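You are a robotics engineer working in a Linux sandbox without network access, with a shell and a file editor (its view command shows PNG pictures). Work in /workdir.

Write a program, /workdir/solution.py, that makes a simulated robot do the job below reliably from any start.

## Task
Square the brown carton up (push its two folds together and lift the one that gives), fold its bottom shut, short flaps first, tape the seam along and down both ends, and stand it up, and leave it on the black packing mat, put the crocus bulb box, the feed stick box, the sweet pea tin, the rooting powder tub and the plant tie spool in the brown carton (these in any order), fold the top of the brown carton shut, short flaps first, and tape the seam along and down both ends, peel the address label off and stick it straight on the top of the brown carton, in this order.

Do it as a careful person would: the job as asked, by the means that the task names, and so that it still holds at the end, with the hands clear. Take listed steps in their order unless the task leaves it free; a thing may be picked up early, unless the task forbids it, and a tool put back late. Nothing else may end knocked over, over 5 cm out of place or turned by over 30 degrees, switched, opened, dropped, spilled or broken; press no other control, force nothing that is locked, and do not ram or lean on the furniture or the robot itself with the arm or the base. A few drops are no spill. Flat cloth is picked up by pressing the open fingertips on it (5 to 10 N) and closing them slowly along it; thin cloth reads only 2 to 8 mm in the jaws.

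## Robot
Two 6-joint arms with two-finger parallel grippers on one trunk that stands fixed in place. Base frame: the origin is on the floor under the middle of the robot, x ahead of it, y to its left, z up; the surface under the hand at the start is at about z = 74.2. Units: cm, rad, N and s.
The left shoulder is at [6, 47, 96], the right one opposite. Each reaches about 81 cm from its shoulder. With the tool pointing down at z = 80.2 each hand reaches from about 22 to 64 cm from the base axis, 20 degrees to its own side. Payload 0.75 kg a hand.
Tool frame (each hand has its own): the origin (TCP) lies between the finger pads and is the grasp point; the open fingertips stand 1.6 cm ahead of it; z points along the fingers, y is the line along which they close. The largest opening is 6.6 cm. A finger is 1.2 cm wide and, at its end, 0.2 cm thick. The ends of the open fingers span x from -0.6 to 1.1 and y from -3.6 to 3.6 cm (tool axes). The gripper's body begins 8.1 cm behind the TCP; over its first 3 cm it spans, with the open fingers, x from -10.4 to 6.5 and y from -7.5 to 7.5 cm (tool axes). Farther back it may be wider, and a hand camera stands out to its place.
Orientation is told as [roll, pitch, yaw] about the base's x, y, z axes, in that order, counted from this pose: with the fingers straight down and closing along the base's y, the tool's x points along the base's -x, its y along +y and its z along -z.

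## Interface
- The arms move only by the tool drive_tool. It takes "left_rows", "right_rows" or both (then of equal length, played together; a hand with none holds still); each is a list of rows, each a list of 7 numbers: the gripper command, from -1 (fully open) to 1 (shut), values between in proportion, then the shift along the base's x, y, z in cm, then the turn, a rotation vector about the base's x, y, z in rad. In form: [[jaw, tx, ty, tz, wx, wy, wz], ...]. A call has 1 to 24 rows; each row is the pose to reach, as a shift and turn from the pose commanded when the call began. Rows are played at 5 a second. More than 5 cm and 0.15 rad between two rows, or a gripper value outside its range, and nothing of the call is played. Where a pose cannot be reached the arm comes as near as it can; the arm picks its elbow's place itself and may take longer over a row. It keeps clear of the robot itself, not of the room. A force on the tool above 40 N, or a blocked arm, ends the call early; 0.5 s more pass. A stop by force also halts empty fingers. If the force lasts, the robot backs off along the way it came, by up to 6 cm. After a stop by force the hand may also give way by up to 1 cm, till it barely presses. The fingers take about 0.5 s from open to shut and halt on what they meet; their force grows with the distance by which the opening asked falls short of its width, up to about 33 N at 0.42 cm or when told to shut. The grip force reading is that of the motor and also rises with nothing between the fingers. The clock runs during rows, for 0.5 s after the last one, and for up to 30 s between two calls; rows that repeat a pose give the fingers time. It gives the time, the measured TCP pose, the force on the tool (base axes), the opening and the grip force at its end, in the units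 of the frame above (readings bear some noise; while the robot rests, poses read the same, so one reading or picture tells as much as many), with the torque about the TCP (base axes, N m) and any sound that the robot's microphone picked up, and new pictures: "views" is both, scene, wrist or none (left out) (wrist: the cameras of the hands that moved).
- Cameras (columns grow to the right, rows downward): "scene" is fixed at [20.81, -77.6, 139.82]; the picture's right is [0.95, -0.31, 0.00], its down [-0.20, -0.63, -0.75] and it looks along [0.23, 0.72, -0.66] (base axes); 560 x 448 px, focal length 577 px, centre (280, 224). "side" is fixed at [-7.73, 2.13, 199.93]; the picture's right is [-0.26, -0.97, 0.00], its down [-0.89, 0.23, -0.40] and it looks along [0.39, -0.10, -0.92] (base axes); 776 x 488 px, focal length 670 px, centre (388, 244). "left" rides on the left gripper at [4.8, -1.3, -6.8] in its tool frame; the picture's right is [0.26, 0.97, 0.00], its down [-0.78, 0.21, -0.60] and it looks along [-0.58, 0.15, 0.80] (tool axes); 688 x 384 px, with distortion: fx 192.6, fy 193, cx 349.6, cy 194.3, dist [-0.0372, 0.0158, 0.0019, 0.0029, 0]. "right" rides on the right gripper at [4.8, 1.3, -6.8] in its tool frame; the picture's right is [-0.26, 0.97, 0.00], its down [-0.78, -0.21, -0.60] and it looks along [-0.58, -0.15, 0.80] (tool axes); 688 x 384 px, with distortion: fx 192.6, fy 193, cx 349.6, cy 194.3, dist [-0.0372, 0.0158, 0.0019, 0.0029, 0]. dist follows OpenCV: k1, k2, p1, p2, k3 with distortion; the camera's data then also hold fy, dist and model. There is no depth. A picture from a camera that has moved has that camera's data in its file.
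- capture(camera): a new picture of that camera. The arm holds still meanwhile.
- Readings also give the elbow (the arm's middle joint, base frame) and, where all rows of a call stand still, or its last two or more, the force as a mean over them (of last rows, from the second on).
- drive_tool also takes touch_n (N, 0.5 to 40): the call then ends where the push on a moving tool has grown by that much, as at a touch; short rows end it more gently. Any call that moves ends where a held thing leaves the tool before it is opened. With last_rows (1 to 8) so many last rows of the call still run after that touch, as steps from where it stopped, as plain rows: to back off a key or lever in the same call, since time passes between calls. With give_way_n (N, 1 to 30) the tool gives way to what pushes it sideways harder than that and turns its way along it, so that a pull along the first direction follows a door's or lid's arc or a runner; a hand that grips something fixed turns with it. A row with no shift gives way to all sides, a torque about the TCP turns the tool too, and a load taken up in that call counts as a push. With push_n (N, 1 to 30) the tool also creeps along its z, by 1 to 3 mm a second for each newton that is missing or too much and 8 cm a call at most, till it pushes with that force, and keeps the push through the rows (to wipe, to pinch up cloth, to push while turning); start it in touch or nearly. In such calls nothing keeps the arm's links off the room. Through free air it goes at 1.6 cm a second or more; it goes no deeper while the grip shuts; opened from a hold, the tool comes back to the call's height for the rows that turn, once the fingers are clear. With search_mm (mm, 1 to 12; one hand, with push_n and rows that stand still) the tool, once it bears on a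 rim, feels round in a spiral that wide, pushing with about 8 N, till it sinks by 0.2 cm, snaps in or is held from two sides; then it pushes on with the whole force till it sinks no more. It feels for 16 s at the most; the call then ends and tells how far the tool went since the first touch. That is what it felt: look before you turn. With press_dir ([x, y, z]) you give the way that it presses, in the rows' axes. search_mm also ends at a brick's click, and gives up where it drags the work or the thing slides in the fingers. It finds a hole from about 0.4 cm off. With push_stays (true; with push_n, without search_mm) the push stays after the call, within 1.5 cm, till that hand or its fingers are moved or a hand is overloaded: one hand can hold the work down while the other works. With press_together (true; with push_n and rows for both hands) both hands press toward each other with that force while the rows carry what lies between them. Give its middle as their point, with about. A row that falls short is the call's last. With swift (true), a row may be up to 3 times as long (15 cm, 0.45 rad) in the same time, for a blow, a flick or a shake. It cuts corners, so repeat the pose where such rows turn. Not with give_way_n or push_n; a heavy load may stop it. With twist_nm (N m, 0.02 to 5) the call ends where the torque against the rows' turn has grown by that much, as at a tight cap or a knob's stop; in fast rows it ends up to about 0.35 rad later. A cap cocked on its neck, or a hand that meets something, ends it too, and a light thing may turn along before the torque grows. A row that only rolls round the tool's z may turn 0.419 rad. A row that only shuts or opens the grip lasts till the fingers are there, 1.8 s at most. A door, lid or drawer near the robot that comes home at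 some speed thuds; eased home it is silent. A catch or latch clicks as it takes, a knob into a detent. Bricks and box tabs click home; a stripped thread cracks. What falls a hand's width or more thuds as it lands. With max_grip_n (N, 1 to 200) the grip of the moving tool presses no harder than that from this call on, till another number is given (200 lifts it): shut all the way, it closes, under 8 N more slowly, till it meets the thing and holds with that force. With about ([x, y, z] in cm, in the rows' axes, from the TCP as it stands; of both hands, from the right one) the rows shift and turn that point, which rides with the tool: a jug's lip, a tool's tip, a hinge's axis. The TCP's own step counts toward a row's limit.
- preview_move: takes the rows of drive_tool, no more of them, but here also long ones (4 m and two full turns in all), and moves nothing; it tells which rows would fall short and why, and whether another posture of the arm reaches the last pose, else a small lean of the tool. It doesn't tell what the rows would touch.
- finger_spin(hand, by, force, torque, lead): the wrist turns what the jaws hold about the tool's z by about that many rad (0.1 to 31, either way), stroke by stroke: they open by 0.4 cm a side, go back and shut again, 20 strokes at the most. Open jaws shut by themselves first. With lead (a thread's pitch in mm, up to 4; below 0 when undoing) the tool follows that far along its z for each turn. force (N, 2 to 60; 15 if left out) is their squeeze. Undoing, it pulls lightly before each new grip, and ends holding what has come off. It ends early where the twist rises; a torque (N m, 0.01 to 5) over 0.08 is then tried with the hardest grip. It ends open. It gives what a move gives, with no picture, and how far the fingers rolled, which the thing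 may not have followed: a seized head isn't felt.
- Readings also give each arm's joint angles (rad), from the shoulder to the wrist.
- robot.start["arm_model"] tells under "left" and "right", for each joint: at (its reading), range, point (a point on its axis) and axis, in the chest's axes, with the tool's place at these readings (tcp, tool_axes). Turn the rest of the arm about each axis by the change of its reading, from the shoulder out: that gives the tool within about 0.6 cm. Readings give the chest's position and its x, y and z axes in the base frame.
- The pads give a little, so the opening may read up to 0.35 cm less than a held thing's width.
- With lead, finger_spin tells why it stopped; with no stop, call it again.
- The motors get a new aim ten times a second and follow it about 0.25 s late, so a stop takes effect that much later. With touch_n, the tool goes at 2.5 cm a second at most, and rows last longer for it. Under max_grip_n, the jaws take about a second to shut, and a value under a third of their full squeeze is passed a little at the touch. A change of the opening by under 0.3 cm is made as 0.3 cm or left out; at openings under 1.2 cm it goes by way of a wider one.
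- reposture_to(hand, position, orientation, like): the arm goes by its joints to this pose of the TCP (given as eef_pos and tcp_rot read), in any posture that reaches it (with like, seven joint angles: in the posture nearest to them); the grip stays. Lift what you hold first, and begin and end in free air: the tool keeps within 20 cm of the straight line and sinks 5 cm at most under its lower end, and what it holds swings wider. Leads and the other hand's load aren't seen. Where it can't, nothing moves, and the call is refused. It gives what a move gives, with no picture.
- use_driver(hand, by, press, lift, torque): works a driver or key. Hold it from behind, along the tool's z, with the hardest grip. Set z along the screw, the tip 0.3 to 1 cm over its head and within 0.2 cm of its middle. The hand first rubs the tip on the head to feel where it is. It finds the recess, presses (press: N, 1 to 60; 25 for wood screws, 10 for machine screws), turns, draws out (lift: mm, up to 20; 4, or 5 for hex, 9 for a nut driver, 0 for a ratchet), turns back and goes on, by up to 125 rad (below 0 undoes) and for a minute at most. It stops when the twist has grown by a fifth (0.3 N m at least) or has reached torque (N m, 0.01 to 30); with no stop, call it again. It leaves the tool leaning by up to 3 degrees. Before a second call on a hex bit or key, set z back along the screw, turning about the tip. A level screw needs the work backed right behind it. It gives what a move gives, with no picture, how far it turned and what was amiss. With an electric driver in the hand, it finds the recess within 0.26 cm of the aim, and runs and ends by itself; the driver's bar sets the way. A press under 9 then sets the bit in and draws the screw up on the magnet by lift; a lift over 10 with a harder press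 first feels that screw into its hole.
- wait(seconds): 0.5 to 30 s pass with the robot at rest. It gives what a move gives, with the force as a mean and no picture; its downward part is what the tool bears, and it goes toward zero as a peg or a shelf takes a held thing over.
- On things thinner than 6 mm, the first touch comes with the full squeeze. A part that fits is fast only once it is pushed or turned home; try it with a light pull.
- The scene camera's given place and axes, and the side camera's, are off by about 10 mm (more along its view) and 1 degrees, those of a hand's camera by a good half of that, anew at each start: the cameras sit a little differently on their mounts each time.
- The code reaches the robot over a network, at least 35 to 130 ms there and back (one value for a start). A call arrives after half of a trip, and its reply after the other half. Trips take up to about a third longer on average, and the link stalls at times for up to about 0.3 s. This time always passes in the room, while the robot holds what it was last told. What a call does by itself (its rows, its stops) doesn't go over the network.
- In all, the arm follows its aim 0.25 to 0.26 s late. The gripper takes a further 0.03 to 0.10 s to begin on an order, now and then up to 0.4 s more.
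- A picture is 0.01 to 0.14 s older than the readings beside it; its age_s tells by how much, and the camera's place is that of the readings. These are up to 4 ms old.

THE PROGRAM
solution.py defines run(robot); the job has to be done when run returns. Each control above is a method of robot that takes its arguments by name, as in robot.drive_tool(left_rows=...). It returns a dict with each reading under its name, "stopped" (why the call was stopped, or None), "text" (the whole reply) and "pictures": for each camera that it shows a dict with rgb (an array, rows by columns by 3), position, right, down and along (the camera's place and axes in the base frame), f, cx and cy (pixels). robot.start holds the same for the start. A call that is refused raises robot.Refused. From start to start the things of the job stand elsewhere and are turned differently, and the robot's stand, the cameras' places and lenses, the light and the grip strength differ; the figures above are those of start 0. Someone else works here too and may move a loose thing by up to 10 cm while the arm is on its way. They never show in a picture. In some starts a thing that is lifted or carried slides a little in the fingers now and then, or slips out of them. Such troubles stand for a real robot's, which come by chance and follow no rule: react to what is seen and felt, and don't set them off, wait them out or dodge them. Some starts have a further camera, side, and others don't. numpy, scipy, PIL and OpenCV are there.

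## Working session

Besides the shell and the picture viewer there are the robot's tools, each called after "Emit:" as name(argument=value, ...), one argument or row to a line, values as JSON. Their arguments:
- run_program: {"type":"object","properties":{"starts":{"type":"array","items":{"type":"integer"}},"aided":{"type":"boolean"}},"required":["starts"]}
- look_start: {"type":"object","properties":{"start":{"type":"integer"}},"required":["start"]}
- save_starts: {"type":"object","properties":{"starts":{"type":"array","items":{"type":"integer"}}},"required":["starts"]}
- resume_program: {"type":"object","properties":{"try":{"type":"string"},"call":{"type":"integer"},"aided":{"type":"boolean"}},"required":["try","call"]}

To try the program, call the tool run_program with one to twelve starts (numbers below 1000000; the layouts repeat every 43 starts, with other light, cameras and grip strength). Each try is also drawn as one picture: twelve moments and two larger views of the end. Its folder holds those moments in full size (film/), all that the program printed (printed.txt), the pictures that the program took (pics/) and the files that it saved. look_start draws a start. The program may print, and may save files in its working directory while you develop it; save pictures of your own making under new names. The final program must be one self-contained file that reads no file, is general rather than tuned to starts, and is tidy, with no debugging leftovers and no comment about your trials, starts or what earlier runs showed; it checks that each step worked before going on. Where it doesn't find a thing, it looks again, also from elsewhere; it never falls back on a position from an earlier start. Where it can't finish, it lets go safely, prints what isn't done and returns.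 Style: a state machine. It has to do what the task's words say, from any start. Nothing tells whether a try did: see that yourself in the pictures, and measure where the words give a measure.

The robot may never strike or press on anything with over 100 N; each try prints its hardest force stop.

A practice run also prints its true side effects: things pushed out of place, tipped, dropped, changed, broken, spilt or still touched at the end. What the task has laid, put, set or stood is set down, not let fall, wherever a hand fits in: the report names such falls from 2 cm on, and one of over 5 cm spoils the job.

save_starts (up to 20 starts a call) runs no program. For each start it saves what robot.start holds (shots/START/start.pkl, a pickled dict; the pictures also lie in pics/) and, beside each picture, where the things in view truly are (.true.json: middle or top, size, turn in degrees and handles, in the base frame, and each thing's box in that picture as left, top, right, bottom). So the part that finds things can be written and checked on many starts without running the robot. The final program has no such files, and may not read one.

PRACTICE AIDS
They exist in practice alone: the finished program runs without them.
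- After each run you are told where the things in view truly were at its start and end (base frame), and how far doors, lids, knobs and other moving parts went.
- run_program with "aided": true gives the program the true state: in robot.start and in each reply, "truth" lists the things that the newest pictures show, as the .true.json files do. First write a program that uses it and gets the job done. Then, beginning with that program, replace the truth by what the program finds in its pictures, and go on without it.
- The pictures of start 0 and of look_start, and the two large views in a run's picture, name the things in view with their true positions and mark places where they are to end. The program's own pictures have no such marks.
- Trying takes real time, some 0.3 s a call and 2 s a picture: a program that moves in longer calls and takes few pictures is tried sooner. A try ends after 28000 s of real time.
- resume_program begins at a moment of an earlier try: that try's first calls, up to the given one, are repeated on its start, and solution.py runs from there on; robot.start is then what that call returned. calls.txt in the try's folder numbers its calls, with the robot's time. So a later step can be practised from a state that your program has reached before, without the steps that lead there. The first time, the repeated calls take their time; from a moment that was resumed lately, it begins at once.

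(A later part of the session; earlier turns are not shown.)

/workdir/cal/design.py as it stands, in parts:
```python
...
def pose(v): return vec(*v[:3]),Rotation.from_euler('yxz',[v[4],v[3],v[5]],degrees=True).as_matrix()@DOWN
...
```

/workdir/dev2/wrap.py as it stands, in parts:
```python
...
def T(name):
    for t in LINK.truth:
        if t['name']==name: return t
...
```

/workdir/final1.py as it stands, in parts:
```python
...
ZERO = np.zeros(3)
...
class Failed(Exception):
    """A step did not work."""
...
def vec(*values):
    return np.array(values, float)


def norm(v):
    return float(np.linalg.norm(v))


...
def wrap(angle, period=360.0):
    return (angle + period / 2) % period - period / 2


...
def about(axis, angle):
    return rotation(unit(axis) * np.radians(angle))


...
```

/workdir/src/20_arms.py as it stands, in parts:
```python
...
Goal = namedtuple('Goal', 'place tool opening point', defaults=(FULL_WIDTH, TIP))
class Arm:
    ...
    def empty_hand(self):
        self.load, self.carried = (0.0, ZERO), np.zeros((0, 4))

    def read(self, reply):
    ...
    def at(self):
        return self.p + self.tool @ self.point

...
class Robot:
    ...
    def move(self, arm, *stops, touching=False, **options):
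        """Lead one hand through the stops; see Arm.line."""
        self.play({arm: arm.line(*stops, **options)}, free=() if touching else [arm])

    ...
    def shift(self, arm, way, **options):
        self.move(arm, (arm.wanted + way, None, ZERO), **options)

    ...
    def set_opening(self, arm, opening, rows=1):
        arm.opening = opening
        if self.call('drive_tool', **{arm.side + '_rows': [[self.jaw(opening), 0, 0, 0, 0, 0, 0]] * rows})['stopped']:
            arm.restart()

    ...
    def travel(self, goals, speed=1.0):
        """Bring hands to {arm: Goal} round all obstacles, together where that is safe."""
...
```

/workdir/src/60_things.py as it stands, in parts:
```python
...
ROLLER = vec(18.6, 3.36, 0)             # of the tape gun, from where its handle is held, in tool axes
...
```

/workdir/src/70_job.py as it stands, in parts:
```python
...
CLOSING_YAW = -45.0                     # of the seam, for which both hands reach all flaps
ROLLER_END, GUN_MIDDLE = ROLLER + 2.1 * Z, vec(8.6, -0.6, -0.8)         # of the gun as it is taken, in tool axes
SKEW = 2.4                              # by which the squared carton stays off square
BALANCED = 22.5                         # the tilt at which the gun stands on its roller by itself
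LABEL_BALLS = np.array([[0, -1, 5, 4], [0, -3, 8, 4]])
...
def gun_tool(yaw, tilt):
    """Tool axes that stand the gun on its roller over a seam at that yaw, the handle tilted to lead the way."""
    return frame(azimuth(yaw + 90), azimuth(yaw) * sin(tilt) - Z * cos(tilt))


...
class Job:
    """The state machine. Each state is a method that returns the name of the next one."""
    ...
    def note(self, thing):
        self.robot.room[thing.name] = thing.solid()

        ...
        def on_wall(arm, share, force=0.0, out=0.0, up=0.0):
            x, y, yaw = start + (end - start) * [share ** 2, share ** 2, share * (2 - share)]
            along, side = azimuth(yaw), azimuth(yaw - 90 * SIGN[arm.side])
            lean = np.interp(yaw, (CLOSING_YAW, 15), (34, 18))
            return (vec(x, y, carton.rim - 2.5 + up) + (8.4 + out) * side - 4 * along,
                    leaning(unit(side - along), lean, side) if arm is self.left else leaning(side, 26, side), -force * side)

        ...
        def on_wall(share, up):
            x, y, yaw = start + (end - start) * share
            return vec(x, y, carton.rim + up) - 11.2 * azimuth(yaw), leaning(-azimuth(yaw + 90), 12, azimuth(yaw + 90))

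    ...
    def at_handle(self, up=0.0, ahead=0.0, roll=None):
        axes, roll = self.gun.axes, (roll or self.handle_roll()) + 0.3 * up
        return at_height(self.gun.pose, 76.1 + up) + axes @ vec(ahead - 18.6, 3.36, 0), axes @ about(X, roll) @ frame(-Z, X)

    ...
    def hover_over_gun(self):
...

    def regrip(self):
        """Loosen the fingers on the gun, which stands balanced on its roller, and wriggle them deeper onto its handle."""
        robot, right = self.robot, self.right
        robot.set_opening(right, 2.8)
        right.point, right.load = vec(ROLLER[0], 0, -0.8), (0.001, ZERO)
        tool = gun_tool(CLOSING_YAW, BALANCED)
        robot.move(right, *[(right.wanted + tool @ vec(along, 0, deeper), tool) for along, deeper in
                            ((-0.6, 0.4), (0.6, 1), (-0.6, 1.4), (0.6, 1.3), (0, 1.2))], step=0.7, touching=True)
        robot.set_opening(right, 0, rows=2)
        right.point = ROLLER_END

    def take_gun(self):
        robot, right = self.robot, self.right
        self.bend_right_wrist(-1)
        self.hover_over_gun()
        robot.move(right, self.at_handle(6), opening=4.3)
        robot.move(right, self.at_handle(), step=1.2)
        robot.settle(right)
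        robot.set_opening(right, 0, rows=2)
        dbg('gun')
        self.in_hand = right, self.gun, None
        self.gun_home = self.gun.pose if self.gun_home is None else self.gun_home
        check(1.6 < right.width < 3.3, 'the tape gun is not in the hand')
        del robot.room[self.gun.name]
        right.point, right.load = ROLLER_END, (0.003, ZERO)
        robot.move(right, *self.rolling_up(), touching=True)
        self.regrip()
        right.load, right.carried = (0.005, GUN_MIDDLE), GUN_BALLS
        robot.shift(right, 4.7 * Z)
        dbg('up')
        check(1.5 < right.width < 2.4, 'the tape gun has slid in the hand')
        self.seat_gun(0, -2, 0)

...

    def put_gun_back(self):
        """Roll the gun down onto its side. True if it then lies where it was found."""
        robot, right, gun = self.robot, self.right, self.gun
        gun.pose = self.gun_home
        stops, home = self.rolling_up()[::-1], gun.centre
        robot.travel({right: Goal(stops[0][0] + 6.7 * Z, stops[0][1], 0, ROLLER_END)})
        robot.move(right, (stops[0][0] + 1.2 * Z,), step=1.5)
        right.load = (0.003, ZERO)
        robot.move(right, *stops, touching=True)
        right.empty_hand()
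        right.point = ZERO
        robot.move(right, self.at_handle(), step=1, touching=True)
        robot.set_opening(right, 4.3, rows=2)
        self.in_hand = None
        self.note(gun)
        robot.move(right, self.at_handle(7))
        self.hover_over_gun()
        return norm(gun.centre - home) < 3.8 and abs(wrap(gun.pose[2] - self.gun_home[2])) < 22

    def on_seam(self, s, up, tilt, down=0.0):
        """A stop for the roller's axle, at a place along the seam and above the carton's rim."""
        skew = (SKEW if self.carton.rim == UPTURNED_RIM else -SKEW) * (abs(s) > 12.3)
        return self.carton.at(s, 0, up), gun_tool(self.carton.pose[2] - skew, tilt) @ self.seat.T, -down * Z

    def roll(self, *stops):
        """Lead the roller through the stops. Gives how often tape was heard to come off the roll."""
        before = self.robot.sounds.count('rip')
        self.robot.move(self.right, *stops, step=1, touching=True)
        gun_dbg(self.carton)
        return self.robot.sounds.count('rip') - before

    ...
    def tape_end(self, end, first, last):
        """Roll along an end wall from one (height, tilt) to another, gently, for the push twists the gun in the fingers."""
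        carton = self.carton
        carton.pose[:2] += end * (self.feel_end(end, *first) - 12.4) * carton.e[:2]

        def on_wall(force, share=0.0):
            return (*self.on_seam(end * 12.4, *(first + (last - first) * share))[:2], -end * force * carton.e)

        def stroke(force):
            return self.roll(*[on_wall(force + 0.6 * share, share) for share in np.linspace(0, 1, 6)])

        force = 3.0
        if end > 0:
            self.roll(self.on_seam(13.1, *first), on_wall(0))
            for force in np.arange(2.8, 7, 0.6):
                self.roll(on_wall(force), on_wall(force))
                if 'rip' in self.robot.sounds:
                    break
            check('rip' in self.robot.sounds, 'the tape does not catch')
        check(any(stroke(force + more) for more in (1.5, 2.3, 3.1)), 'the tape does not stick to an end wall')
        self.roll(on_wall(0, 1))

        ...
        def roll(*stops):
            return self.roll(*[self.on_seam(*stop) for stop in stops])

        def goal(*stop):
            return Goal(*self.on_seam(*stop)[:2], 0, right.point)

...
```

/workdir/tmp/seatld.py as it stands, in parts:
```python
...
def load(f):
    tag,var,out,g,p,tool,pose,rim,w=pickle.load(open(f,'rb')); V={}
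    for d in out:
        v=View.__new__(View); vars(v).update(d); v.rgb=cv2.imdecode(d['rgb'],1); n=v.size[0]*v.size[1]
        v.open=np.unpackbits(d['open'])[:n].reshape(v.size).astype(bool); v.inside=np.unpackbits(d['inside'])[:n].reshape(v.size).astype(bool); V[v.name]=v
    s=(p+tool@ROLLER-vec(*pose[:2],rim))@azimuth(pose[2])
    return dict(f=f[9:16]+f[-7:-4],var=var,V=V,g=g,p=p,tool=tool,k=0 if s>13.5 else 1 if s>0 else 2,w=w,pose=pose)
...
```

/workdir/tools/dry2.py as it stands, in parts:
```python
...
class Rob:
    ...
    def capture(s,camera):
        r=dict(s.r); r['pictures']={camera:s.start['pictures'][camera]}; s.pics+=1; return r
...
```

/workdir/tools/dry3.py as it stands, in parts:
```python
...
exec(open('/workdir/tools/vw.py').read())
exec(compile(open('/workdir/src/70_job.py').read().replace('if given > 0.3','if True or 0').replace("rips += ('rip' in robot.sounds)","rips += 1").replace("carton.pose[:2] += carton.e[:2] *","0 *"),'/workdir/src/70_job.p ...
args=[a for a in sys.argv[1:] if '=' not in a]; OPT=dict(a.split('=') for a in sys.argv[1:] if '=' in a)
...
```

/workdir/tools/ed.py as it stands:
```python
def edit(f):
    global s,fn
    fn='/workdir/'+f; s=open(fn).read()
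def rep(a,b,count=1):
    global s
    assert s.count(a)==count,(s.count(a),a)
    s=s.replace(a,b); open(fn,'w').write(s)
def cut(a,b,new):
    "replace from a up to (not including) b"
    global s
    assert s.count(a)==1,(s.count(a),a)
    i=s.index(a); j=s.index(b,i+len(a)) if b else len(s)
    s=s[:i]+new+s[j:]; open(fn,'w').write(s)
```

```bash
cd /workdir; ls -d runs/204*; cat tmp/g5.py; cut -c1-200 runs/204_start139/log.txt | head -120
```

```text
runs/204_start137
runs/204_start139
import re,sys,glob
for d in sorted(glob.glob('runs/%s_*'%sys.argv[1])):
    for l in open(d+'/log.txt'):
        l=l.strip()
        if m:=re.match(r'#(\d+) inhand h\[(.*?)\] c.*lean (\S+) w(\S+) roll',l): print('\n'+d[-2:],m[1],'(x%s z%s %s w%s)'%(*m[2].split()[::2],m[3],m[4][:3]),end=' ')
        elif m:=re.match(r'#(\d+) inhand - roll',l): print('\n'+d[-2:],m[1],end=' ')
        elif m:=re.match(r'#\d+ looked (\S+) (\S+) (h\[(.*?)\] c.*lean (\S+) w(\S+))?',l): print('<%s %s|%s>'%(m[1],m[2],'x%s z%s %s'%(*m[4].split()[::2],m[5]) if m[3] else ''),end=' ')
        elif m:=re.match(r'#(\d+) inhand h\[(.*?)\] c.*lean (\S+) w(\S+)',l): print('(x%s z%s %s)'%(*m[2].split()[::2],m[3]),end=' ')
        elif m:=re.match(r'#\d+ heard (.*)',l): print(m[1].replace('rip','r').replace('snap','S').replace(', ',''),end=' ')
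        elif m:=re.match(r'#lags (\S+)',l): print('L%.1f'%float(m[1]),end=' ')
        elif l.startswith('#reach'): print(re.sub(r'array|[() ]','',l[6:]),end='')
        elif l.startswith('seal:'): print('|',l[5:],end='')
== #0 t0 r0 survey
== #28 t27 r61 make_room
#31 see crocus bulb box [ 30.8  12.  -86.9] q2.3 moved 0.1 ([31.0, 12.0, 76.0], -87.0, 0)
#33 astride (0, 0, 0) l [ 0.1 -0.2 -0. ] w6.59 rel[0.1 0.2 0. ] z76.0 yaw-87 tilt0
  #35 STOP stopped in row 3 (left hand): the held thing left the tool; the commanded pose is now the measured one
make_room: an arm was stopped (stopped in row 3 (left hand): the held thing left the tool; the commanded pose is now the measured one)
#46 see crocus bulb box [ 30.4  12.4 -87.3] q2.2 moved 0.5 ([30.6, 12.4, 76.0], -88.0, 0)
#50 astride (0, 0, 0) l [ 0.1 -0.1  0.2] w6.57 rel[ 0.   0.1 -0.2] z76.0 yaw-88 tilt0
#52 lifted l [-0.1  0.1 -0.2] w5.38 rel[ 0.2 -0.  -0.2] z80.6 yaw-88 tilt1
#57 set l [-0.2 -0.1  0.1] w5.38 rel[ 0.2  0.  -0.2] z76.0 yaw-33 tilt1
#60 left l [-0.1 -0.1  0.1] w6.57 rel[ 0.1 -0.  -5.1] z76.0 yaw-33 tilt0
== #60 t98 r87 make_room
== #60 t98 r87 square_up
#65 see carton [ 38.5 -16.9   0.4] q1.7 moved 0.1 _[38.5 -9.5 74.4] y-90 t0 bw178 lbf0 ltf0 lw2 rbf0 rw2
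#77 touch 37.29 r[ 0.5 -0.2  0.2] F[-3 -7  2] w6.6 _[38.5 -9.7 74.4] y-89 t0 bbf0 btf0 bw178 ltf0 lw2 rbf0 rw2
#78 flat 37.26 r[ 0.3 -0.5  0.1] F[-4 -9  4] w6.6 _[38.9 -9.2 74.4] y-90 t0 bbf0 btf0 bw178 ltf0 lw2 rbf0 rw2
#88 risen r[0. 0. 0.] F[ 2  1 -4] w6.6 _[38.9 -9.1 74.4] y-90 t0 bbf0 bw178 lbf0 ltf0 lw2 rbf0 rw2
#89 shoved r[0. 0. 0.] F[ 0  0 -4] w6.6 _[39.  -9.8 74.4] y-90 t0 bbf0 btf0 bw178 ltf0 lw2 rbf0 rw2
#90 f4 37.29 r[ 0.1 -0.1  0. ] F[ 3 -3 -5] w6.6 _[39.1 -9.9 74.4] y-90 t0 bbf0 btf0 bw178 ltf0 lw2 rbf0 rw2
#91 f7 37.20 r[ 0.3 -0.2 -0. ] F[ -1 -10  -3] w6.6 _[ 39.2 -10.   76. ] y-90 t8 bbf0 bw178 lbf0 ltf0 lw2 rbf0 rw2
#92 f10 37.20 r[ 0.3 -0.1  0.1] F[ -2 -13  -2] w6.6 _[ 39.2 -10.   75.9] y-90 t8 bbf0 bw177 lbf0 ltf0 lw2 rbf0 rw2
#93 f13 36.51 r[0.2 0.3 0.1] F[ -1 -12  -1] w6.6 _[ 39.2 -10.4  74.4] y-90 t0 bbf0 bw156 lbf0 ltf0 lw23 rbf0 rw23
#94 70 r[ 0.3 -0.1  0.2] F[ 1 -2 -3] w6.6 _[ 39.3 -19.3  74.9] y-91 t2 bbf0 btf0 bw107 lbf0 ltf0 lw72 rw72
#95 92 r[0.3 0.4 1.2] F[ 1  0 19] w6.5 _[ 39.2 -19.4  74.8] y-90 t2 bbf0 btf0 bw82 lbf0 ltf0 lw97 rw97
#97 132 r[0.  0.3 0.4] F[-4 -4  3] w6.6 _[ 39.2 -19.4  74.4] y-90 t0 bbf0 btf0 bw45 ltf0 lw134 rbf0 rw134
#104 see carton [ 39.2 -20.    0.6  89.7] q1.6 moved 0.9 _[ 39.1 -20.2  74.4] y-90 t0 bbf0 btf0 bw89 lbf0 ltf0 lw90 rbf0 rw90
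== #104 t158 r123 stand_on_top
#110 gripped r[-0.  -0.1 -0.1] F[ 0  4 -1] w0.3 _[ 39.3 -20.1  74.4] y-90 t0 bbf0 btf0 bw90 fbf0 lbf0 lw90 rbf0 rw90
#114 down r[-0.2  0.2  0.2] F[ 1 -1  8] w0.3 _[43.4 -5.1 86.8] y134 t90 bbf0 btf0 bw91 fbf0 lbf0 lw88 rbf0 rw88
== #116 t186 r135 fold_short_flaps
#121 see carton [ 37.7 -10.2 -46.3   0.5   1.9   3.2   3.2  -0.4] q1.6 moved 0.3 carton off [ 0.4 -0.1  0.3]_[43.4 -5.2 86.8] y134 t90 bbf0 bw91 fbf0 lbf0 lw88 rbf0 rw88
#126 pinched r[-0.2 -0.5 -1. ] F[1 2 0] w1.8 _[43.  -5.9 86.8] y134 t90 bbf-1 bw92 fbf0 lbf158 ltf0 lw87 rbf0
  #129 MOVED brown carton by [ 0.  -1.1 -0.4  0.   1. ] in fold_short_flaps>fold_short_flap
#134 see carton [ 37.8 -11.6 -45.7   0.9  72.2   4.9   4.3  -2.5] q1.6 moved 1.4 carton off [ 0.3 -0.2 -0.3]_[43.4 -6.6 86.8] y134 t90 bbf-1 bw91 fbf0 lbf94 lw88 rbf0 rw88
#139 pinched r[-0.5 -0.2 -1. ] F[2 5 0] w1.8 _[43.  -6.8 86.8] y135 t90 bbf-1 btf1 bw92 fbf0 ftf0 rbf157 rtf0 rw87
  #142 MOVED brown carton by [-1.1  0.5  0.   0.   0. ] in fold_short_flaps>fold_short_flap
#147 see carton [ 36.6 -11.2 -46.2   1.4  90.   53.1   5.   -1.9] q1.6 moved 1.3 carton off [ 0.3 -0.1  0.2]_[42.3 -6.1 86.8] y134 t90 bbf-1 bw92 fbf0 lbf94 lw87 rbf95 rtf0 rw87
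== #147 t242 r169 seal
  #150 MOVED brown carton by [-0.8 -1.   0.  -1.   0. ] in seal>fold_long_flaps
#150 right down r[-0.4 -0.4 -0.4] F[-1  1 13] w6.5 _[41.5 -7.1 86.8] y133 t90 bbf90 bw92 fbf1 ftf1 lbf94 lw87 rbf94 rw87
#151 down r[-0.4 -0.4 -0.4] F[ 1  1 13] w6.5 _[41.5 -7.  86.8] y133 t90 bbf90 bw92 fbf90 ftf1 lbf94 lw87 rbf94 rw87
#155 held r[-0.2 -0.1 -0.5] F[4 5 0] w6.6 _[41.5 -7.1 86.8] y133 t90 bbf90 bw92 fbf90 lbf94 lw87 rbf94 rtf0 rw87
#159 see carton [ 35.8 -12.  -47.4   1.3  90.   90.   75.   90. ] q1.6 moved 0.3 carton off [ 0.3 -0.1  0.4]_[41.5 -7.1 86.8] y133 t90 bbf90 bw92 fbf90 ftf1 lbf94 rbf94 rtf0 rw87
#163 see tape gun [ 57.3 -49.9   4.8] q1.7 moved 0.2 None
#168 gun r[ 0.3 -0.1  0.1] F[-4  1  4] w2.3 _[41.5 -7.1 86.8] y133 t90 bbf90 bw92 fbf90 lbf94 rbf94 rtf0 rw87
#174 up r[-0.3 -0.  -0.8] F[ 0 -1 -8] w2.2 _[41.5 -7.  86.8] y133 t90 bbf90 bw92 fbf90 lbf94 rbf94 rtf0 rw87
#174 inhand h[-5.2 -0.1 -1.2] c[ 4.1 -1.7 -1. ] lean 0.1 w2.19 roll 10.5
#177 looked 0.5 x-0.8z-0.9 h[-5.3 -0.2 -1.2] c[ 4.1 -1.7 -0.9] lean 0.0 w2.19
#lags 12.699999999999996 [-2 -2 -2  1  3]
#190 [12.2 -0.  -3.4] rel [ 12.4  -0.1  -3.5 -50.8  -2.3] F [ 3  2 -5] w2.19 carton off [-0.6 -0.1  0.4]
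#193 [12.1  0.  -3.4] rel [ 12.4  -0.1  -3.5 -50.8  -2.3] F [ 5  2 -6] w2.19 carton off [-0.6 -0.1  0.4]
#196 [12.1 -0.  -3.3] rel [ 12.3   0.1  -3.4 -51.1  -2.7] F [ 5  2 -6] w2.19 carton off [-0.6 -0.1  0.4]
  #197 heard rip
#199 [11.9 -0.1 -3.3] rel [ 12.3  -0.2  -3.8 -50.1  -1.9] F [ 4  2 -6] w2.20 carton off [-0.6 -0.1  0.4]
#202 [11.6 -0.1  0.6] rel [ 12.3  -0.1  -0.6 -48.3  -1.5] F [  4  -1 -10] w2.24 carton off [-0.6 -0.1  0.4]
  #203 heard rip
#205 [11.3 -0.   0.6] rel [ 12.4  -0.   -1.3 -46.6  -1.6] F [  3   0 -11] w2.30 carton off [-0.6  0.   0.4]
#208 [11.9  0.   0.4] rel [ 13.    0.   -1.4 -45.6  -2. ] F [-1  0 -8] w2.30 carton off [-0.6  0.   0.4]
#211 [10.9 -0.1  3.1] rel [ 11.4   1.5   2.3 -10.4  -5.1] F [ 3  7 -6] w2.19 carton off [-0.6  0.   0.4]
#212 looked 5.3 x-0.0z-0.9 h[-4.9 -0.1 -1.6] c[ 4.4 -1.8 -0.6] lean 5.0 w2.19
  #214 heard rip
#216 [ 9.6 -0.   1.6] rel [  9.1  -0.5   1.4 -13.2   0.5] F [1 0 6] w2.22 carton off [-0.6  0.   0.4]
  #217 heard rip
#219 [ 3.4 -0.1  1.5] rel [ 2.5 -0.5  1.4 -9.8  0.4] F [2 4 6] w2.26 carton off [-0.6  0.   0.4]
  #222 heard rrrip
#224 [-9.   0.3  1.8] rel [-8.  -0.5  1.4 24.4  1.2] F [ 5 -3  3] w2.19 carton off [-0.6  0.2  0.4]
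#226 tilt -50 70 70 r[0.2 0.3 0.1] F[ 1 -5  4] w2.2 _[41.7 -6.8 86.8] y133 t90 bbf90 bw92 fbf90 lbf94 lw87 rbf94 rw87
  #227 heard rip
#229 [-14.8  -0.1  -0.6] rel [-13.6  -1.3  -0.7  68.9   4.9] F [ 7 -5 -3] w2.19 carton off [-0.6  0.3  0.4]
#229 inhand h[-5.1 -0.3 -1. ] c[ 4.3 -1.9 -0.6] lean 1.2 w2.19
#lags 13.399999999999995 [-3 -3 -3 -1  1  3]
#240 [-11.9  -0.2  -4.1] rel [-12.8  -1.4  -4.9  68.2   4.6] F [-3  1  0] w2.24 carton off [0.9 0.3 0.4]
#243 [-11.6  -0.1  -4.1] rel [-12.9  -1.4  -5.8  65.7   5. ] F [-3 -1  0] w2.30 carton off [0.9 0.3 0.4]
#246 [-11.3  -0.   -4. ] rel [-12.9  -1.2  -6.   64.5   5. ] F [-4  0  0] w2.32 carton off [0.9 0.3 0.4]
seal: the tape does not stick to an end wall
  #251 heard snap
#260 see tape gun [ 56.9 -50.2   5.6] q1.7 moved 0.4 None
#270 see carton [ 35.9 -11.9 -46.7   1.8  90.   90.   54.8  92. ] q1.6 moved 0.7 carton off [ 0.3  0.  -0.3]_[41.7 -6.9 86.8] y133 t90 bbf90 bw92 fbf90 lbf94 lw87 rbf94 rtf0 rw87
#273 right down r[-0.1 -0.4 -0.3] F[-2 -1 16] w6.6 _[42.  -6.6 86.8] y133 t90 bbf90 bw92 fbf90 ftf4 lbf94 lw87 rbf94 rw87
#274 down r[ 0.  -0.4 -0.4] F[ 0  0 14] w6.6 _[42.  -6.6 86.8] y133 t90 bbf90 btf-1 bw92 fbf90 lbf94 lw87 rbf94 rw87
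#278 held r[ 0.2 -0.1 -0.5] F[ 0  0 -3] w6.6 _[41.8 -6.8 86.8] y133 t90 bbf90 bw92 fbf90 lbf93 lw87 rbf94 rtf0 rw87
#282 see carton [ 35.9 -11.9 -46.7   1.9  90.   90.   71.6  90. ] q1.7 moved 1.9 carton off [ 0.3  0.1 -0.3]_[41.8 -6.8 86.8] y133 t90 bbf90 btf0 bw92 fbf90 lbf93 rbf94 rtf0 rw87
#286 see tape gun [ 56.9 -50.2   5.4] q1.7 moved 0.1 None
#291 gun r[-0.5 -0.  -0.2] F[0 1 0] w2.1 _[41.8 -6.8 86.8] y133 t90 bbf90 bw92 fbf90 lbf93 rbf94 rtf0 rw87
#297 up r[-0.1  0.1 -0.6] F[ 0  1 -9] w1.8 _[41.8 -6.8 86.8] y133 t90 bbf90 bw92 fbf90 lbf93 rbf94 rtf0 rw87
#297 inhand h[-4.5 -0.2 -2.1] c[ 4.9 -1.7 -2.3] lean -2.3 w1.84 roll 10.5
#300 looked -2.4 x-0.2z-2.0 h[-4.5 -0.3 -2.1] c[ 4.9 -1.8 -2.2] lean -2.5 w1.84
#lags 12.399999999999995 [ 0 -1 -1  1  4  7]
#314 [12.5 -0.1 -3. ] rel [ 12.3   0.7  -3.4 -50.1  -4.8] F [ 4  3 -5] w1.82 carton off [-0.3  0.1 -0.3]
  #315 heard rip
#317 [12.4 -0.1 -3. ] rel [ 12.3   0.5  -3.4 -50.5  -4.9] F [ 7  4 -6] w1.82 carton off [-0.3  0.1 -0.3]
#320 [12.  -0.   1.2] rel [ 12.1   0.6   0.3 -49.8  -4.5] F [ 5  1 -9] w1.86 carton off [-0.3  0.1 -0.3]
  #321 heard rip
#323 [11.1  0.   1.3] rel [ 10.9  -2.1   1.  -52.    3.7] F [ 2  1 -9] w1.84 carton off [-0.4  0.1  1.7]
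#326 [12.  -0.1  1. ] rel [ 12.1  -2.4   0.6 -50.6   3.3] F [ 0 -1 -8] w1.81 carton off [-0.4  0.1  1.7]
#329 [10.8 -0.   3.1] rel [ 11.1  -2.    2.7 -10.9   4.3] F [ 5  7 -5] w1.81 carton off [-0.4  0.1  1.7]
#330 looked -8.6 x0.0z-2.3 h[-4.6 -0.2 -1.7] c[ 4.7 -1.9 -2.7] lean -7.3 w1.81
  #332 heard rip
#334 [9.6 0.  1.8] rel [  9.9   0.2   1.5 -10.3  -1.7] F [2 1 6] w1.82 carton off [-0.4  0.1  1.7]
  #335 heard rrip
#337 [ 3.3 -0.2  1.7] rel [ 3.6 -0.1  1.4 -5.5 -0.6] F [3 5 4] w1.82 carton off [-0.4  0.1  1.7]
  #340 heard rrrip
#342 [-9.1  0.1  1.8] rel [-8.1  0.6  1.4 24.  -1. ] F [ 4 -4  4] w1.81 carton off [-0.5  0.2  1.7]
#344 tilt -50 70 70 r[-0.   0.2  0.1] F[ 0 -5  4] w1.8 _[41.6 -6.4 86.8] y135 t90 bbf90 bw92 fbf90 lbf93 lw87 rbf94 rw87
  #345 heard rip
#347 [-14.8   0.1  -0.6] rel [-13.9   0.8  -0.8  68.2   1.3] F [ 6 -5 -3] w1.81 carton off [-0.5  0.2  1.7]
#347 inhand h[-4.4 -0.5 -1.4] c[ 4.9 -1.9 -2.6] lean -9.0 w1.81
#lags 13.399999999999995 [-2 -1 -2  0  2  5]
  #356 heard rip
#358 [-12.1  -0.1  -4. ] rel [-12.8   0.3  -4.6  68.8   1.3] F [-5  1 -1] w1.84 carton off [1.  0.2 1.7]
#361 [-12.2  -0.2  -4.4] rel [-12.9   0.5  -5.   67.7   0.9] F [ 1  0 -2] w1.84 carton off [1.  0.2 1.7]
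  #362 heard snap
#365 [-21.8   0.1   4.1] rel [-23.1   1.    3.6  21.2  -0. ] F [-1  0 -8] w1.82 carton off [1.  0.2 1.7]
== #365 t538 r417 put_gun_away
#377 see tape gun [ 57.7 -51.2   3.2] q1.5 moved 1.3 None
end #379 t573 real 439
```

```bash
cd /workdir; cat mk | head -80; ls src tools; grep -n "def gun_dbg" -A22 -r tools/*.py dev* 2>/dev/null | head -60
```

```text
#!/usr/bin/env python3
# mk [-r RUN[,RUN] STATE[:k]|CALL] [NAME=value ...] [files...]
import sys,pickle,os,py_compile,glob
os.chdir('/workdir'); a=sys.argv[1:]; res={}
if a and a[0]=='-r':
    for run in sorted(r for p in a[1].split(',') for r in glob.glob('runs/%s*'%p)):
        if not os.path.exists(run+'/states.pkl'): continue
        S=pickle.load(open(run+'/states.pkl','rb')); name,_,k=a[2].partition(':')
        hits=[n for n,v in S.items() if v[0]==name or str(n)==name]
        for n in (hits if k=='*' else hits[int(k or 0):int(k or 0)+1]): res[S[n][1]]=S[n][2]; print(run[5:],n,end='; ')
    a=a[3:]
opt=dict(COUNT=999,STOP=None,FIRST=None,SIDE=False,QUIET=False,DUMP=False,ARMS='lr',FLAPS='')
for x in a:
    if '=' in x: k,v=x.split('=',1); opt[k]=int(v) if v.isdigit() else v
src=''.join(open(f).read() for f in sorted(glob.glob('src/*.py'))+[x for x in a if '=' not in x])
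src+='\n'+''.join('%s=%r\n'%kv for kv in opt.items())+'RESUME=%r\n'%res+open('dev2/wrap.py').read()
open('solution.py','w').write(src); py_compile.compile('solution.py',doraise=True)
src:
10_geometry.py
20_arms.py
30_routes.py
40_cameras.py
50_vision.py
60_things.py
70_job.py

tools:
base.py
common.py
dq.py
dry.py
dry2.py
dry3.py
drystub.py
ed.py
ends.py
fitb.py
fitc.py
flaps.py
fric.py
fric2.py
fric3.py
gunmap.py
last.py
last.sh
ld.py
lg.py
m.py
mont.py
pic.py
plot.py
reachmap.py
rect.py
st.py
stiff.py
summ.py
summ2.py
vw.py
dev2/wrap.py:65:def gun_dbg(carton,cam='right'):
dev2/wrap.py-66-    if QUIET: return
dev2/wrap.py-67-    LINK.capture(camera='scene'); LINK.capture(camera=cam); R=JOB.right; e,n,c=carton.e,carton.n,carton.at(); d=R.at-c; g=T('red tape gun'); tr=''
dev2/wrap.py-68-    if g:
dev2/wrap.py-69-        v=vec(*g['handles'][0])-g['centre']; th=np.degrees(np.arctan2(-v@e,v[2]))-10.2; p=g['centre']+gun_tool(carton.pose[2],th)@vec(14.15,5.05,0)-c; w=unit(v); side=np.degrees(np.arcsin(w@n)); tr=vec(p@e,p@n-15*(w@n),p[2],th,side,g['yaw'],g['tilt'])
dev2/wrap.py-70-        open('gun.txt','a').write(repr((LINK.n,g,T('brown carton'),R.p.tolist(),R.tool.tolist(),carton.pose.tolist(),carton.rim))+'\n')
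dev2/wrap.py-71-        if T('brown carton'):
dev2/wrap.py-72-            t=T('brown carton'); ee=azimuth(t['yaw']); cc=vec(*t['centre'])-7.67*np.cross(Z,ee)*(1 if carton.rim<90 else -1); ee=ee*np.sign(ee@e); k=c+tr[0]*e+tr[1]*n-cc; tr=vec(k@ee,k@np.cross(Z,ee),*tr[2:5])
dev2/wrap.py-73-    print('#%d'%LINK.n,vec(d@e,d@n,d[2]),'rel',tr,'F',np.round(np.array(LINK.last['right_contact_force'])@carton.axes).astype(int),'w%.2f'%R.width,true_carton(carton))
dev2/wrap.py-74-def true_carton(carton):
dev2/wrap.py-75-    t=T('brown carton')
dev2/wrap.py-76-    if not t: return ''
dev2/wrap.py-77-    e=azimuth(t['yaw']); c=vec(*t['centre'])-7.67*np.cross(Z,e)*(1 if carton.rim<90 else -1); d=c-carton.at()
dev2/wrap.py-78-    return 'carton off %s'%vec(d@carton.e,d@carton.n,wrap(t['yaw']-carton.pose[2],180))
dev2/wrap.py-79-def overlay(views,shapes,name):
dev2/wrap.py-80-    ims=[]
dev2/wrap.py-81-    for v in views:
dev2/wrap.py-82-        im=v.rgb[:,:,::-1].copy(); im[~v.open]=im[~v.open]*0.7+np.array([60,0,0]); pts=[]
dev2/wrap.py-83-        for faces in shapes:
dev2/wrap.py-84-            for P in faces[0]:
dev2/wrap.py-85-                for a,b in zip(P,np.roll(P,1,0)):
dev2/wrap.py-86-                    L=a+(b-a)*np.linspace(0,1,8)[:,None]; L=L[v.homogeneous(L)[:,2]>1]
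dev2/wrap.py-87-                    if len(L)>1:
```

```bash
cd /workdir; for d in runs/1[4-9]*_start* runs/20*_start*; do f=$d/log.txt; [ -f $f ] || f=$d/printed.txt; n=$(grep -cE "^(pack|make_room).*held thing left" $f); g=$(grep -E "^(seal|put_gun_away).*(held thing left|has slid|askew|not in the hand)" $f | sed -E 's/.*(held thing left|has slid|askew|not in the hand).*/\1/' | tr '\n' ','); s=$(grep -cE "^#[0-9]+ up " $f); [ "$n" != 0 -o -n "$g" ] && echo "$d goods:$n ups:$s gun:$g"; done; echo; cat runs/1[4-9]*_start*/log.txt runs/20*_start*/log.txt | grep -cE "^#[0-9]+ up "; cat runs/1[4-9]*_start*/log.txt runs/20*_start*/log.txt | grep -E "^#[0-9]+ up " | grep -oE " w[0-9.]+" | sort | uniq -c
```

```text
runs/144_start43 goods:1 ups:0 gun:
runs/144_start52 goods:0 ups:0 gun:askew,askew,
runs/144_start53 goods:1 ups:0 gun:
runs/144_start56 goods:0 ups:0 gun:askew,
runs/172_start63 goods:1 ups:0 gun:
runs/172_start64 goods:1 ups:0 gun:
runs/186_start61 goods:0 ups:4 gun:askew,askew,askew,
runs/197_start61 goods:0 ups:0 gun:askew,
runs/198_start72 goods:0 ups:0 gun:askew,
runs/200_start76 goods:0 ups:0 gun:askew,
runs/203_start136 goods:0 ups:0 gun:askew,
runs/203_start137 goods:0 ups:0 gun:held thing left,
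runs/203_start138 goods:1 ups:0 gun:
runs/203_start139 goods:1 ups:0 gun:has slid,askew,
runs/203_start41 goods:0 ups:0 gun:has slid,
runs/204_start137 goods:0 ups:2 gun:askew,
runs/204_start139 goods:1 ups:2 gun:

56
      1  w1.1
      4  w1.7
      4  w1.8
      8  w1.9
      1  w2.0
      1  w2.08
     21  w2.1
      1  w2.17
     15  w2.2
     49  w6.6
```

```bash
cd /workdir; grep -n "class TapeGun" -A75 src/60_things.py; cut -c1-200 runs/204_start137/log.txt | sed -n '/seal/,$p' | head -70
```

```text
92:class TapeGun(Thing):
93-    """The gun as it lies on its side. Its origin is the roller and its handle points along -x."""
94-
95-    HUB = vec(-10.3, 6.35, 0)
96-
97-    def __init__(self):
98-        red = np.concatenate([block((-29.2, -16.3), (2.55, 4.55), (1.5, 4.45)), drum(3.6, (5.3, 5.5), 12) + self.HUB])
99-        super().__init__('tape gun', (31, 5.6, 5.6), [(dict(red=1), red)], period=360, middle=(-14, 2), least=0.5)
100-        self.least_area = 35
101-
102-    def solid(self):
103-        hub = vec(*self.pose[:2], self.centre[2]) + self.axes @ self.HUB
104-        return Solids([super().solid(), Solid(hub, (11.2, 11.2, 5.6), round=True)])
105-
106-    @staticmethod
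107-    def seat(views, arm):
108-        """How the gun sits in the arm's fingers: how far it has slid along the tool's x and z, and swivelled about its y."""
109-        handle = block((-10.6, 2.3), (-1, 1), (-1.2, 1.7))
110-        tape = np.concatenate([drum(5.6, (-2.15, 2.65), 12) + vec(8.3, -3, 0), drum(1.5, (-2.15, 2.65)) + ROLLER])
111-
112-        def shapes(poses):
113-            axes = arm.tool @ Rotation.from_rotvec(poses[:, 3:], degrees=True).as_matrix()
114-            return [np.einsum('cij,fkj->cfki', axes, faces) + (arm.p + poses[:, :3] @ arm.tool.T)[:, None, None]
115-                    for faces in (handle, tape)]
116-
117-        pose, contrasts, _ = fit(views, [dict(red=1, dark=0), dict(tape=1, card=-0.5, dark=0)], shapes,
118-                                 (0, 0, -2, 0, 1, 0), (0.3, 0.2, 0.8, 1.5, 3, 1.5), on_bench=False, rounds=20)
119-        check(contrasts.min() > 0.15, 'the tape gun is not to be seen in the hand')
120-        return min(0, pose[0] - 0.15), pose[2], pose[4]
121-
122-
123-def packing_mat():
124-    mat = Thing('mat', (30, 44, 0.2), [(dict(dark=1, card=0.3), block((-15, 15), (-22, 22), (0, 0.2))[5:])], least=0.2)
125-    mat.slack = (0.5,)
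126-    return mat
127-
128-
129-def address_label():
130-    faces = block((-5.7, 5.7), (-3.8, 3.8), (0, 7.5))[5:]
131-    return Thing('label', (11.4, 7.6, 7.5), [(dict(pale=1, dark=-0.6), faces)])
132-
133-
134-def flat_carton():
135-    """Its x runs from the bottom flaps to the top flaps; its two folds lie at the ends of y."""
136-    faces = np.concatenate([block((-12.55, 12.55), (-18.2, 18.2), (0.2, 1.1)), block((-5, 5), (-18.6, 18.6), (0.2, 1.1))])
137-    return Thing('carton', (25, 37, 1.3), [(CARD, faces)], least=0.5)
138-
139-
140-class Tube(Thing):
141-    """The carton on its front wall. Its pose is that wall's, and the angle at which the end walls rise."""
142-
143-    slack = (3, 6)
144-
145-    def __init__(self, pose):
146-        super().__init__('carton', (25, 30, 16), [(CARD, None)], least=0.55)
147-        self.pose = pose
148-
149-    def shapes(self, poses):
150-        rise = 15.35 * (np.outer(sin(poses[:, 3]), Z) - np.outer(cos(poses[:, 3]), Y))
151-        ring = np.stack([0 * rise + 11.2 * Y, 0 * rise - 11.2 * Y, rise - 11.2 * Y, rise + 11.2 * Y], 1) + (MAT_Z + 0.2) * Z
152-        ahead = np.roll(ring, 1, 1)
153-        return [posed(np.stack([ring - 12.55 * X, ring + 12.55 * X, ahead + 12.55 * X, ahead - 12.55 * X], 2), poses)]
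154-
155-    @property
156-    def back_wall(self):
157-        return vec(*self.pose[:2], MAT_Z + 0.2) + self.axes @ (15.35 * vec(0, -cos(self.pose[3]), sin(self.pose[3])))
158-
159-    def solid(self):
160-        middle = at_height((self.back_wall[:2] + self.pose[:2]) / 2, 82)
161-        return Solid(middle, (25, 23 + 15 * abs(cos(self.pose[3])), 16), self.axes)
162-
163-
164-HALF_LENGTH, HALF_WIDTH, FLAP = 11.35, 7.85, 7.5
165-UPRIGHT_RIM, UPTURNED_RIM = 84.6, 91.8
166-
167-
== #147 t246 r169 seal
#150 right down r[-0.3  0.  -0.3] F[ 0  0 16] w6.6 _[44.5 -6.1 86.8] y136 t90 bbf90 bw92 fbf1 ftf1 lbf93 lw87 rbf95 rw87
#151 down r[-0.2  0.  -0.3] F[ 1  0 15] w6.6 _[44.5 -6.  86.8] y136 t90 bbf90 bw92 fbf90 ftf1 lbf93 lw87 rbf95 rw87
#155 held r[ 0.2 -0.1 -0.5] F[6 4 1] w6.6 _[44.5 -6.  86.8] y136 t90 bbf90 bw92 fbf90 lbf93 lw87 rbf95 rtf0 rw87
#159 see carton [ 39.  -11.5 -44.7   0.5  90.   90.   89.8  90. ] q1.7 moved 0.3 carton off [0.2 0.1 0.7]_[44.5 -6.  86.8] y136 t90 bbf90 bw92 fbf90 lbf93 rbf95 rtf0 rw87
#163 see tape gun [ 62.  -40.2   4.2] q1.7 moved 0.1 None
#166 gun r[-0.1 -0.   0. ] F[-2 -2  6] w2.2 _[44.5 -6.  86.8] y136 t90 bbf90 bw92 fbf90 lbf93 rbf95 rw87
#172 up r[-0.3  0.1 -0.7] F[ 0  0 -9] w1.9 _[44.5 -6.  86.8] y136 t90 bbf90 bw92 fbf90 lbf93 rbf94 rw87
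#172 inhand h[-4.  -0.1 -2.2] c[ 5.2 -1.7 -0.8] lean 7.4 w1.92 roll 10.5
#175 looked 7.7 x0.0z-2.0 h[-4.1  0.  -2.2] c[ 5.1 -1.7 -0.8] lean 7.1 w1.86
seal: the tape gun sits askew in the hand
#190 see tape gun [ 62.1 -40.9   3.1] q1.6 moved 0.7 None
#200 see carton [ 39.1 -11.4 -44.1   0.9  90.   90.   55.1  56.9] q1.7 moved 0.2 carton off [0.1 0.1 0.1]_[44.6 -5.9 86.8] y136 t90 bbf53 bw92 fbf53 lbf93 lw87 rbf94 rw87
  #203 MOVED brown carton by [-0.9 -0.5  0.   1.   0. ] in seal>fold_long_flaps
#203 right down r[-0.3 -0.  -0.3] F[ 2  1 13] w6.6 _[44.2 -6.  86.8] y137 t90 bbf90 bw92 fbf53 lbf93 lw87 rbf94 rw87
#204 down r[-0.2  0.  -0.3] F[ 4  2 11] w6.6 _[44.2 -5.9 86.8] y137 t90 bbf90 bw92 fbf86 lbf93 lw87 rbf94 rw87
#208 held r[-0.  -0.1 -0.3] F[6 6 0] w6.6 _[44.2 -6.  86.8] y137 t90 bbf90 bw92 fbf90 lbf93 lw87 rbf94 rw87
#212 see carton [ 38.8 -11.5 -44.4   0.7  90.   90.   89.8  90. ] q1.7 moved 1.3 carton off [0.2 0.1 1.4]_[44.2 -6.  86.8] y137 t90 bbf90 bw92 fbf90 lbf93 rbf94 rtf0 rw87
#216 see tape gun [ 62.1 -40.9   3.1] q1.7 moved 0.0 None
#220 gun r[0.3 0.  0.2] F[-4  1  2] w2.2 _[44.2 -6.  86.8] y137 t90 bbf90 bw92 fbf90 lbf93 rbf94 rw87
#226 up r[-0.4 -0.1 -0.7] F[-1  0 -9] w2.2 _[44.2 -6.  86.8] y137 t90 bbf90 bw92 fbf90 lbf93 rbf94 rw87
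#226 inhand h[-5.   0.1 -0.8] c[ 4.4 -1.7 -0.5] lean 0.6 w2.18 roll 10.5
#229 looked 1.8 x-0.4z-1.2 h[-5.2  0.1 -0.9] c[ 4.2 -1.6 -0.6] lean 0.8 w2.18
#lags 12.399999999999995 [-2 -2 -2 -2 -1  3]
#243 [12.2 -0.3 -3.6] rel [ 12.3  -0.3  -3.9 -49.7  -0.8] F [ 7  5 -9] w2.18 carton off [-0.2  0.1  1.4]
#246 [12.2 -0.2 -3.5] rel [ 12.2  -0.2  -3.8 -50.   -1.2] F [ 8  5 -8] w2.18 carton off [-0.2  0.1  1.4]
#249 [12.1 -0.2 -3.5] rel [ 12.2  -0.5  -3.8 -50.   -0.4] F [ 8  5 -6] w2.18 carton off [-0.2  0.1  1.4]
  #250 heard rip
#252 [12.1 -0.2 -3.4] rel [ 12.2  -0.5  -3.8 -50.   -0.4] F [ 4  1 -6] w2.18 carton off [-0.2  0.1  1.4]
  #253 heard rip
#255 [11.8 -0.1  0.1] rel [ 12.2  -0.4  -0.7 -49.3   0. ] F [  3  -1 -10] w2.18 carton off [-0.4  0.1  1.4]
#258 [12.1 -0.2  0.1] rel [ 12.3  -0.3  -0.6 -49.   -0.4] F [  2   0 -10] w2.18 carton off [-0.2  0.1  1.4]
#261 [10.8 -0.   2.9] rel [11.4  0.1  2.4 -8.9  0.4] F [ 5  8 -4] w2.18 carton off [-0.2  0.1  1.4]
#262 looked 1.7 x-0.3z-1.3 h[-5.   0.1 -0.9] c[ 4.3 -1.8 -0.6] lean 0.7 w2.18
  #264 heard rip
#266 [ 9.6 -0.   1.7] rel [ 9.8  0.4  1.4 -8.9 -0.4] F [1 2 7] w2.18 carton off [-0.2  0.1  1.4]
  #267 heard rrip
#269 [ 3.3 -0.1  1.6] rel [ 3.4  0.2  1.4 -4.7  0.5] F [3 5 4] w2.18 carton off [-0.2  0.1  1.4]
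  #272 heard rrrip
#274 [-9.2  0.   1.6] rel [-8.8  0.7  1.4 24.7 -0.1] F [ 3 -5  3] w2.18 carton off [-0.2  0.1  1.4]
#276 tilt -50 70 70 r[-0.1  0.2 -0.1] F[ 1 -5  3] w2.2 _[44.2 -6.  86.8] y137 t90 bbf90 fbf90 lbf93 lw87 rbf94 rw87
  #277 heard rip
#279 [-14.9  -0.2  -0.7] rel [-14.5   0.2  -0.7  70.1   2.7] F [ 7 -6 -3] w2.18 carton off [-0.2  0.1  1.4]
#279 inhand h[-5.1  0.1 -1.1] c[ 4.1 -1.7 -0.8] lean 0.3 w2.18
#lags 12.799999999999994 [-3 -2 -2 -2 -3 -1  2  4]
  #290 heard rip
#292 [-12.1  -0.1  -3.9] rel [-12.9   0.4  -4.2  70.7   1.5] F [-5  1  0] w2.18 carton off [0.8 0.1 1.4]
  #293 heard rip
#295 [-12.3  -0.2  -4.3] rel [-13.2   0.3  -4.7  69.5   1.5] F [ 0  0 -1] w2.18 carton off [0.8 0.1 1.4]
  #296 heard snap
#299 [-21.9  -0.    4. ] rel [-23.1   0.6   3.7  22.6   0.8] F [-1  1 -8] w2.18 carton off [0.8 0.1 1.4]
== #299 t466 r339 put_gun_away
#310 see tape gun [ 61.6 -39.7   4.3] q1.8 moved 0.7 None
end #312 t497 real 359
```

```bash
cd /workdir; cp -r src src_final1; cat > tmp/e.py <<'EOF'
exec(open('tools/ed.py').read()); edit('src/70_job.py')
cut('''    def regrip(self):''','''    def take_gun(self):''','''    def regrip(self, deeper):
        """Loosen the fingers on the gun, which stands balanced on its roller, and wriggle them deeper onto its handle."""
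        robot, right = self.robot, self.right
        robot.set_opening(right, 2.8)
        right.point, right.load = vec(ROLLER[0], 0, -0.8), (0.001, ZERO)
        robot.shift(right, ZERO)
        tool = gun_tool(CLOSING_YAW, BALANCED)
        robot.move(right, *[(right.wanted + tool @ vec(along - 0.3, 0, deeper * share), tool) for along, share in
                            ((-0.6, 0.3), (0.6, 0.8), (-0.6, 1.15), (0.6, 1.1), (0, 1))], step=0.7, touching=True)
        robot.set_opening(right, 0, rows=2)
        right.point = ROLLER_END

''')
rep('''        self.regrip()
''','''        if right.width > 2.6 or norm(right.at - right.wanted) > 2.5:
            self.lay_gun_down()
            raise Failed('the tape gun has twisted in the fingers')
        self.regrip(1.3)
        if right.width > 2.05:
            self.regrip(0.6)
''')
cut('''    def put_gun_back(self):''','''    def on_seam(''','''    def lay_gun_down(self):
        """Roll the gun from its roller down onto its side, and let go."""
        robot, right = self.robot, self.right
        right.load = (0.003, ZERO)
        robot.move(right, *self.rolling_up()[::-1], touching=True)
        right.empty_hand()
        right.point = ZERO
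        robot.move(right, self.at_handle(), step=1, touching=True)
        robot.set_opening(right, 4.3, rows=2)
        self.in_hand = None
        self.note(self.gun)
        robot.move(right, self.at_handle(7))

    def put_gun_back(self):
        """True if the gun then lies where it was found."""
        robot, right, gun = self.robot, self.right, self.gun
        gun.pose = self.gun_home
        (place, tool), home = self.rolling_up()[-1], gun.centre
        robot.travel({right: Goal(place + 6.7 * Z, tool, 0, ROLLER_END)})
        robot.move(right, (place + 1.2 * Z,), step=1.5)
        self.lay_gun_down()
        self.hover_over_gun()
        return norm(gun.centre - home) < 3.8 and abs(wrap(gun.pose[2] - self.gun_home[2])) < 22

''')
rep('''        def on_wall(force, share=0.0):
            return (*self.on_seam(end * 12.4, *(first + (last - first) * share))[:2], -end * force * carton.e)

        def stroke(force):
            return self.roll(*[on_wall(force + 0.6 * share, share) for share in np.linspace(0, 1, 6)])
''','''        def on_wall(force, share=0.0, turn=0.0):
            place, tool, _ = self.on_seam(end * 12.4, *(first + (last - first) * share))
            return place, about(Z, turn) @ tool, -end * force * carton.e

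        def stroke(force, turn):
            print('#stroke', end, force, turn)
            return self.roll(*[on_wall(force + 0.6 * share, share, turn) for share in np.linspace(0, 1, 6)])
''')
rep('''any(stroke(force + more) for more in (1.5, 2.3, 3.1))''','''any(stroke(force + more, turn) for more, turn in STROKES)''')
rep('''BALANCED = 22.5 ''','''STROKES = (1.5, 0), (2.1, 3), (2.1, -3), (2.8, 0), (2.8, 6), (2.8, -6)   # more push and a turn, till the roller lies flat
BALANCED = 22.5 ''')
EOF
python3 tmp/e.py; cat > tmp/guns.py <<'EOF'


def ih(tag):
    LINK.capture(camera='right'); g=T('red tape gun'); R=JOB.right
    if not g: return print(tag,'-')
    h=(vec(*g['handles'][0])-R.p)@R.tool; c=(vec(*g['centre'])-R.p)@R.tool; d=c-h
    print('#%d %-6s h%s lean %5.1f dy%.2f w%.2f cz%.2f tilt%.0f off%s F%s'%(LINK.n,tag,h,np.degrees((d[2]-0.23)/9.35),d[1],R.width,g['centre'][2],g['tilt'],(R.at-R.wanted)@R.tool,np.round(LINK.last['right_contact_force'])))
_rg=Job.regrip
def regrip(self,deeper):
    ih('before'); _rg(self,deeper)
Job.regrip=regrip
_ru=Job.rolling_up
def rolling_up(self):
    if self.right.load[0]==0.003 and self.right.at[2]<80 and self.right.goal[0][2]<80: ih('flat')
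    return _ru(self)
Job.rolling_up=rolling_up
def x_guns(self):
    for k in range(4):
        try:
            self.take_gun(); ih('UP')
        except Failed as e: print('fail',e)
        if self.in_hand: self.put_gun_back()
    return 'done'
_sv=Job.survey
def survey(self):
    _sv(self); self.carton.pose[:2]=self.spot[:2]; return 'x_guns'
Job.survey=survey
EOF
./mk QUIET=2 tmp/guns.py
```

```text
(no output)
```

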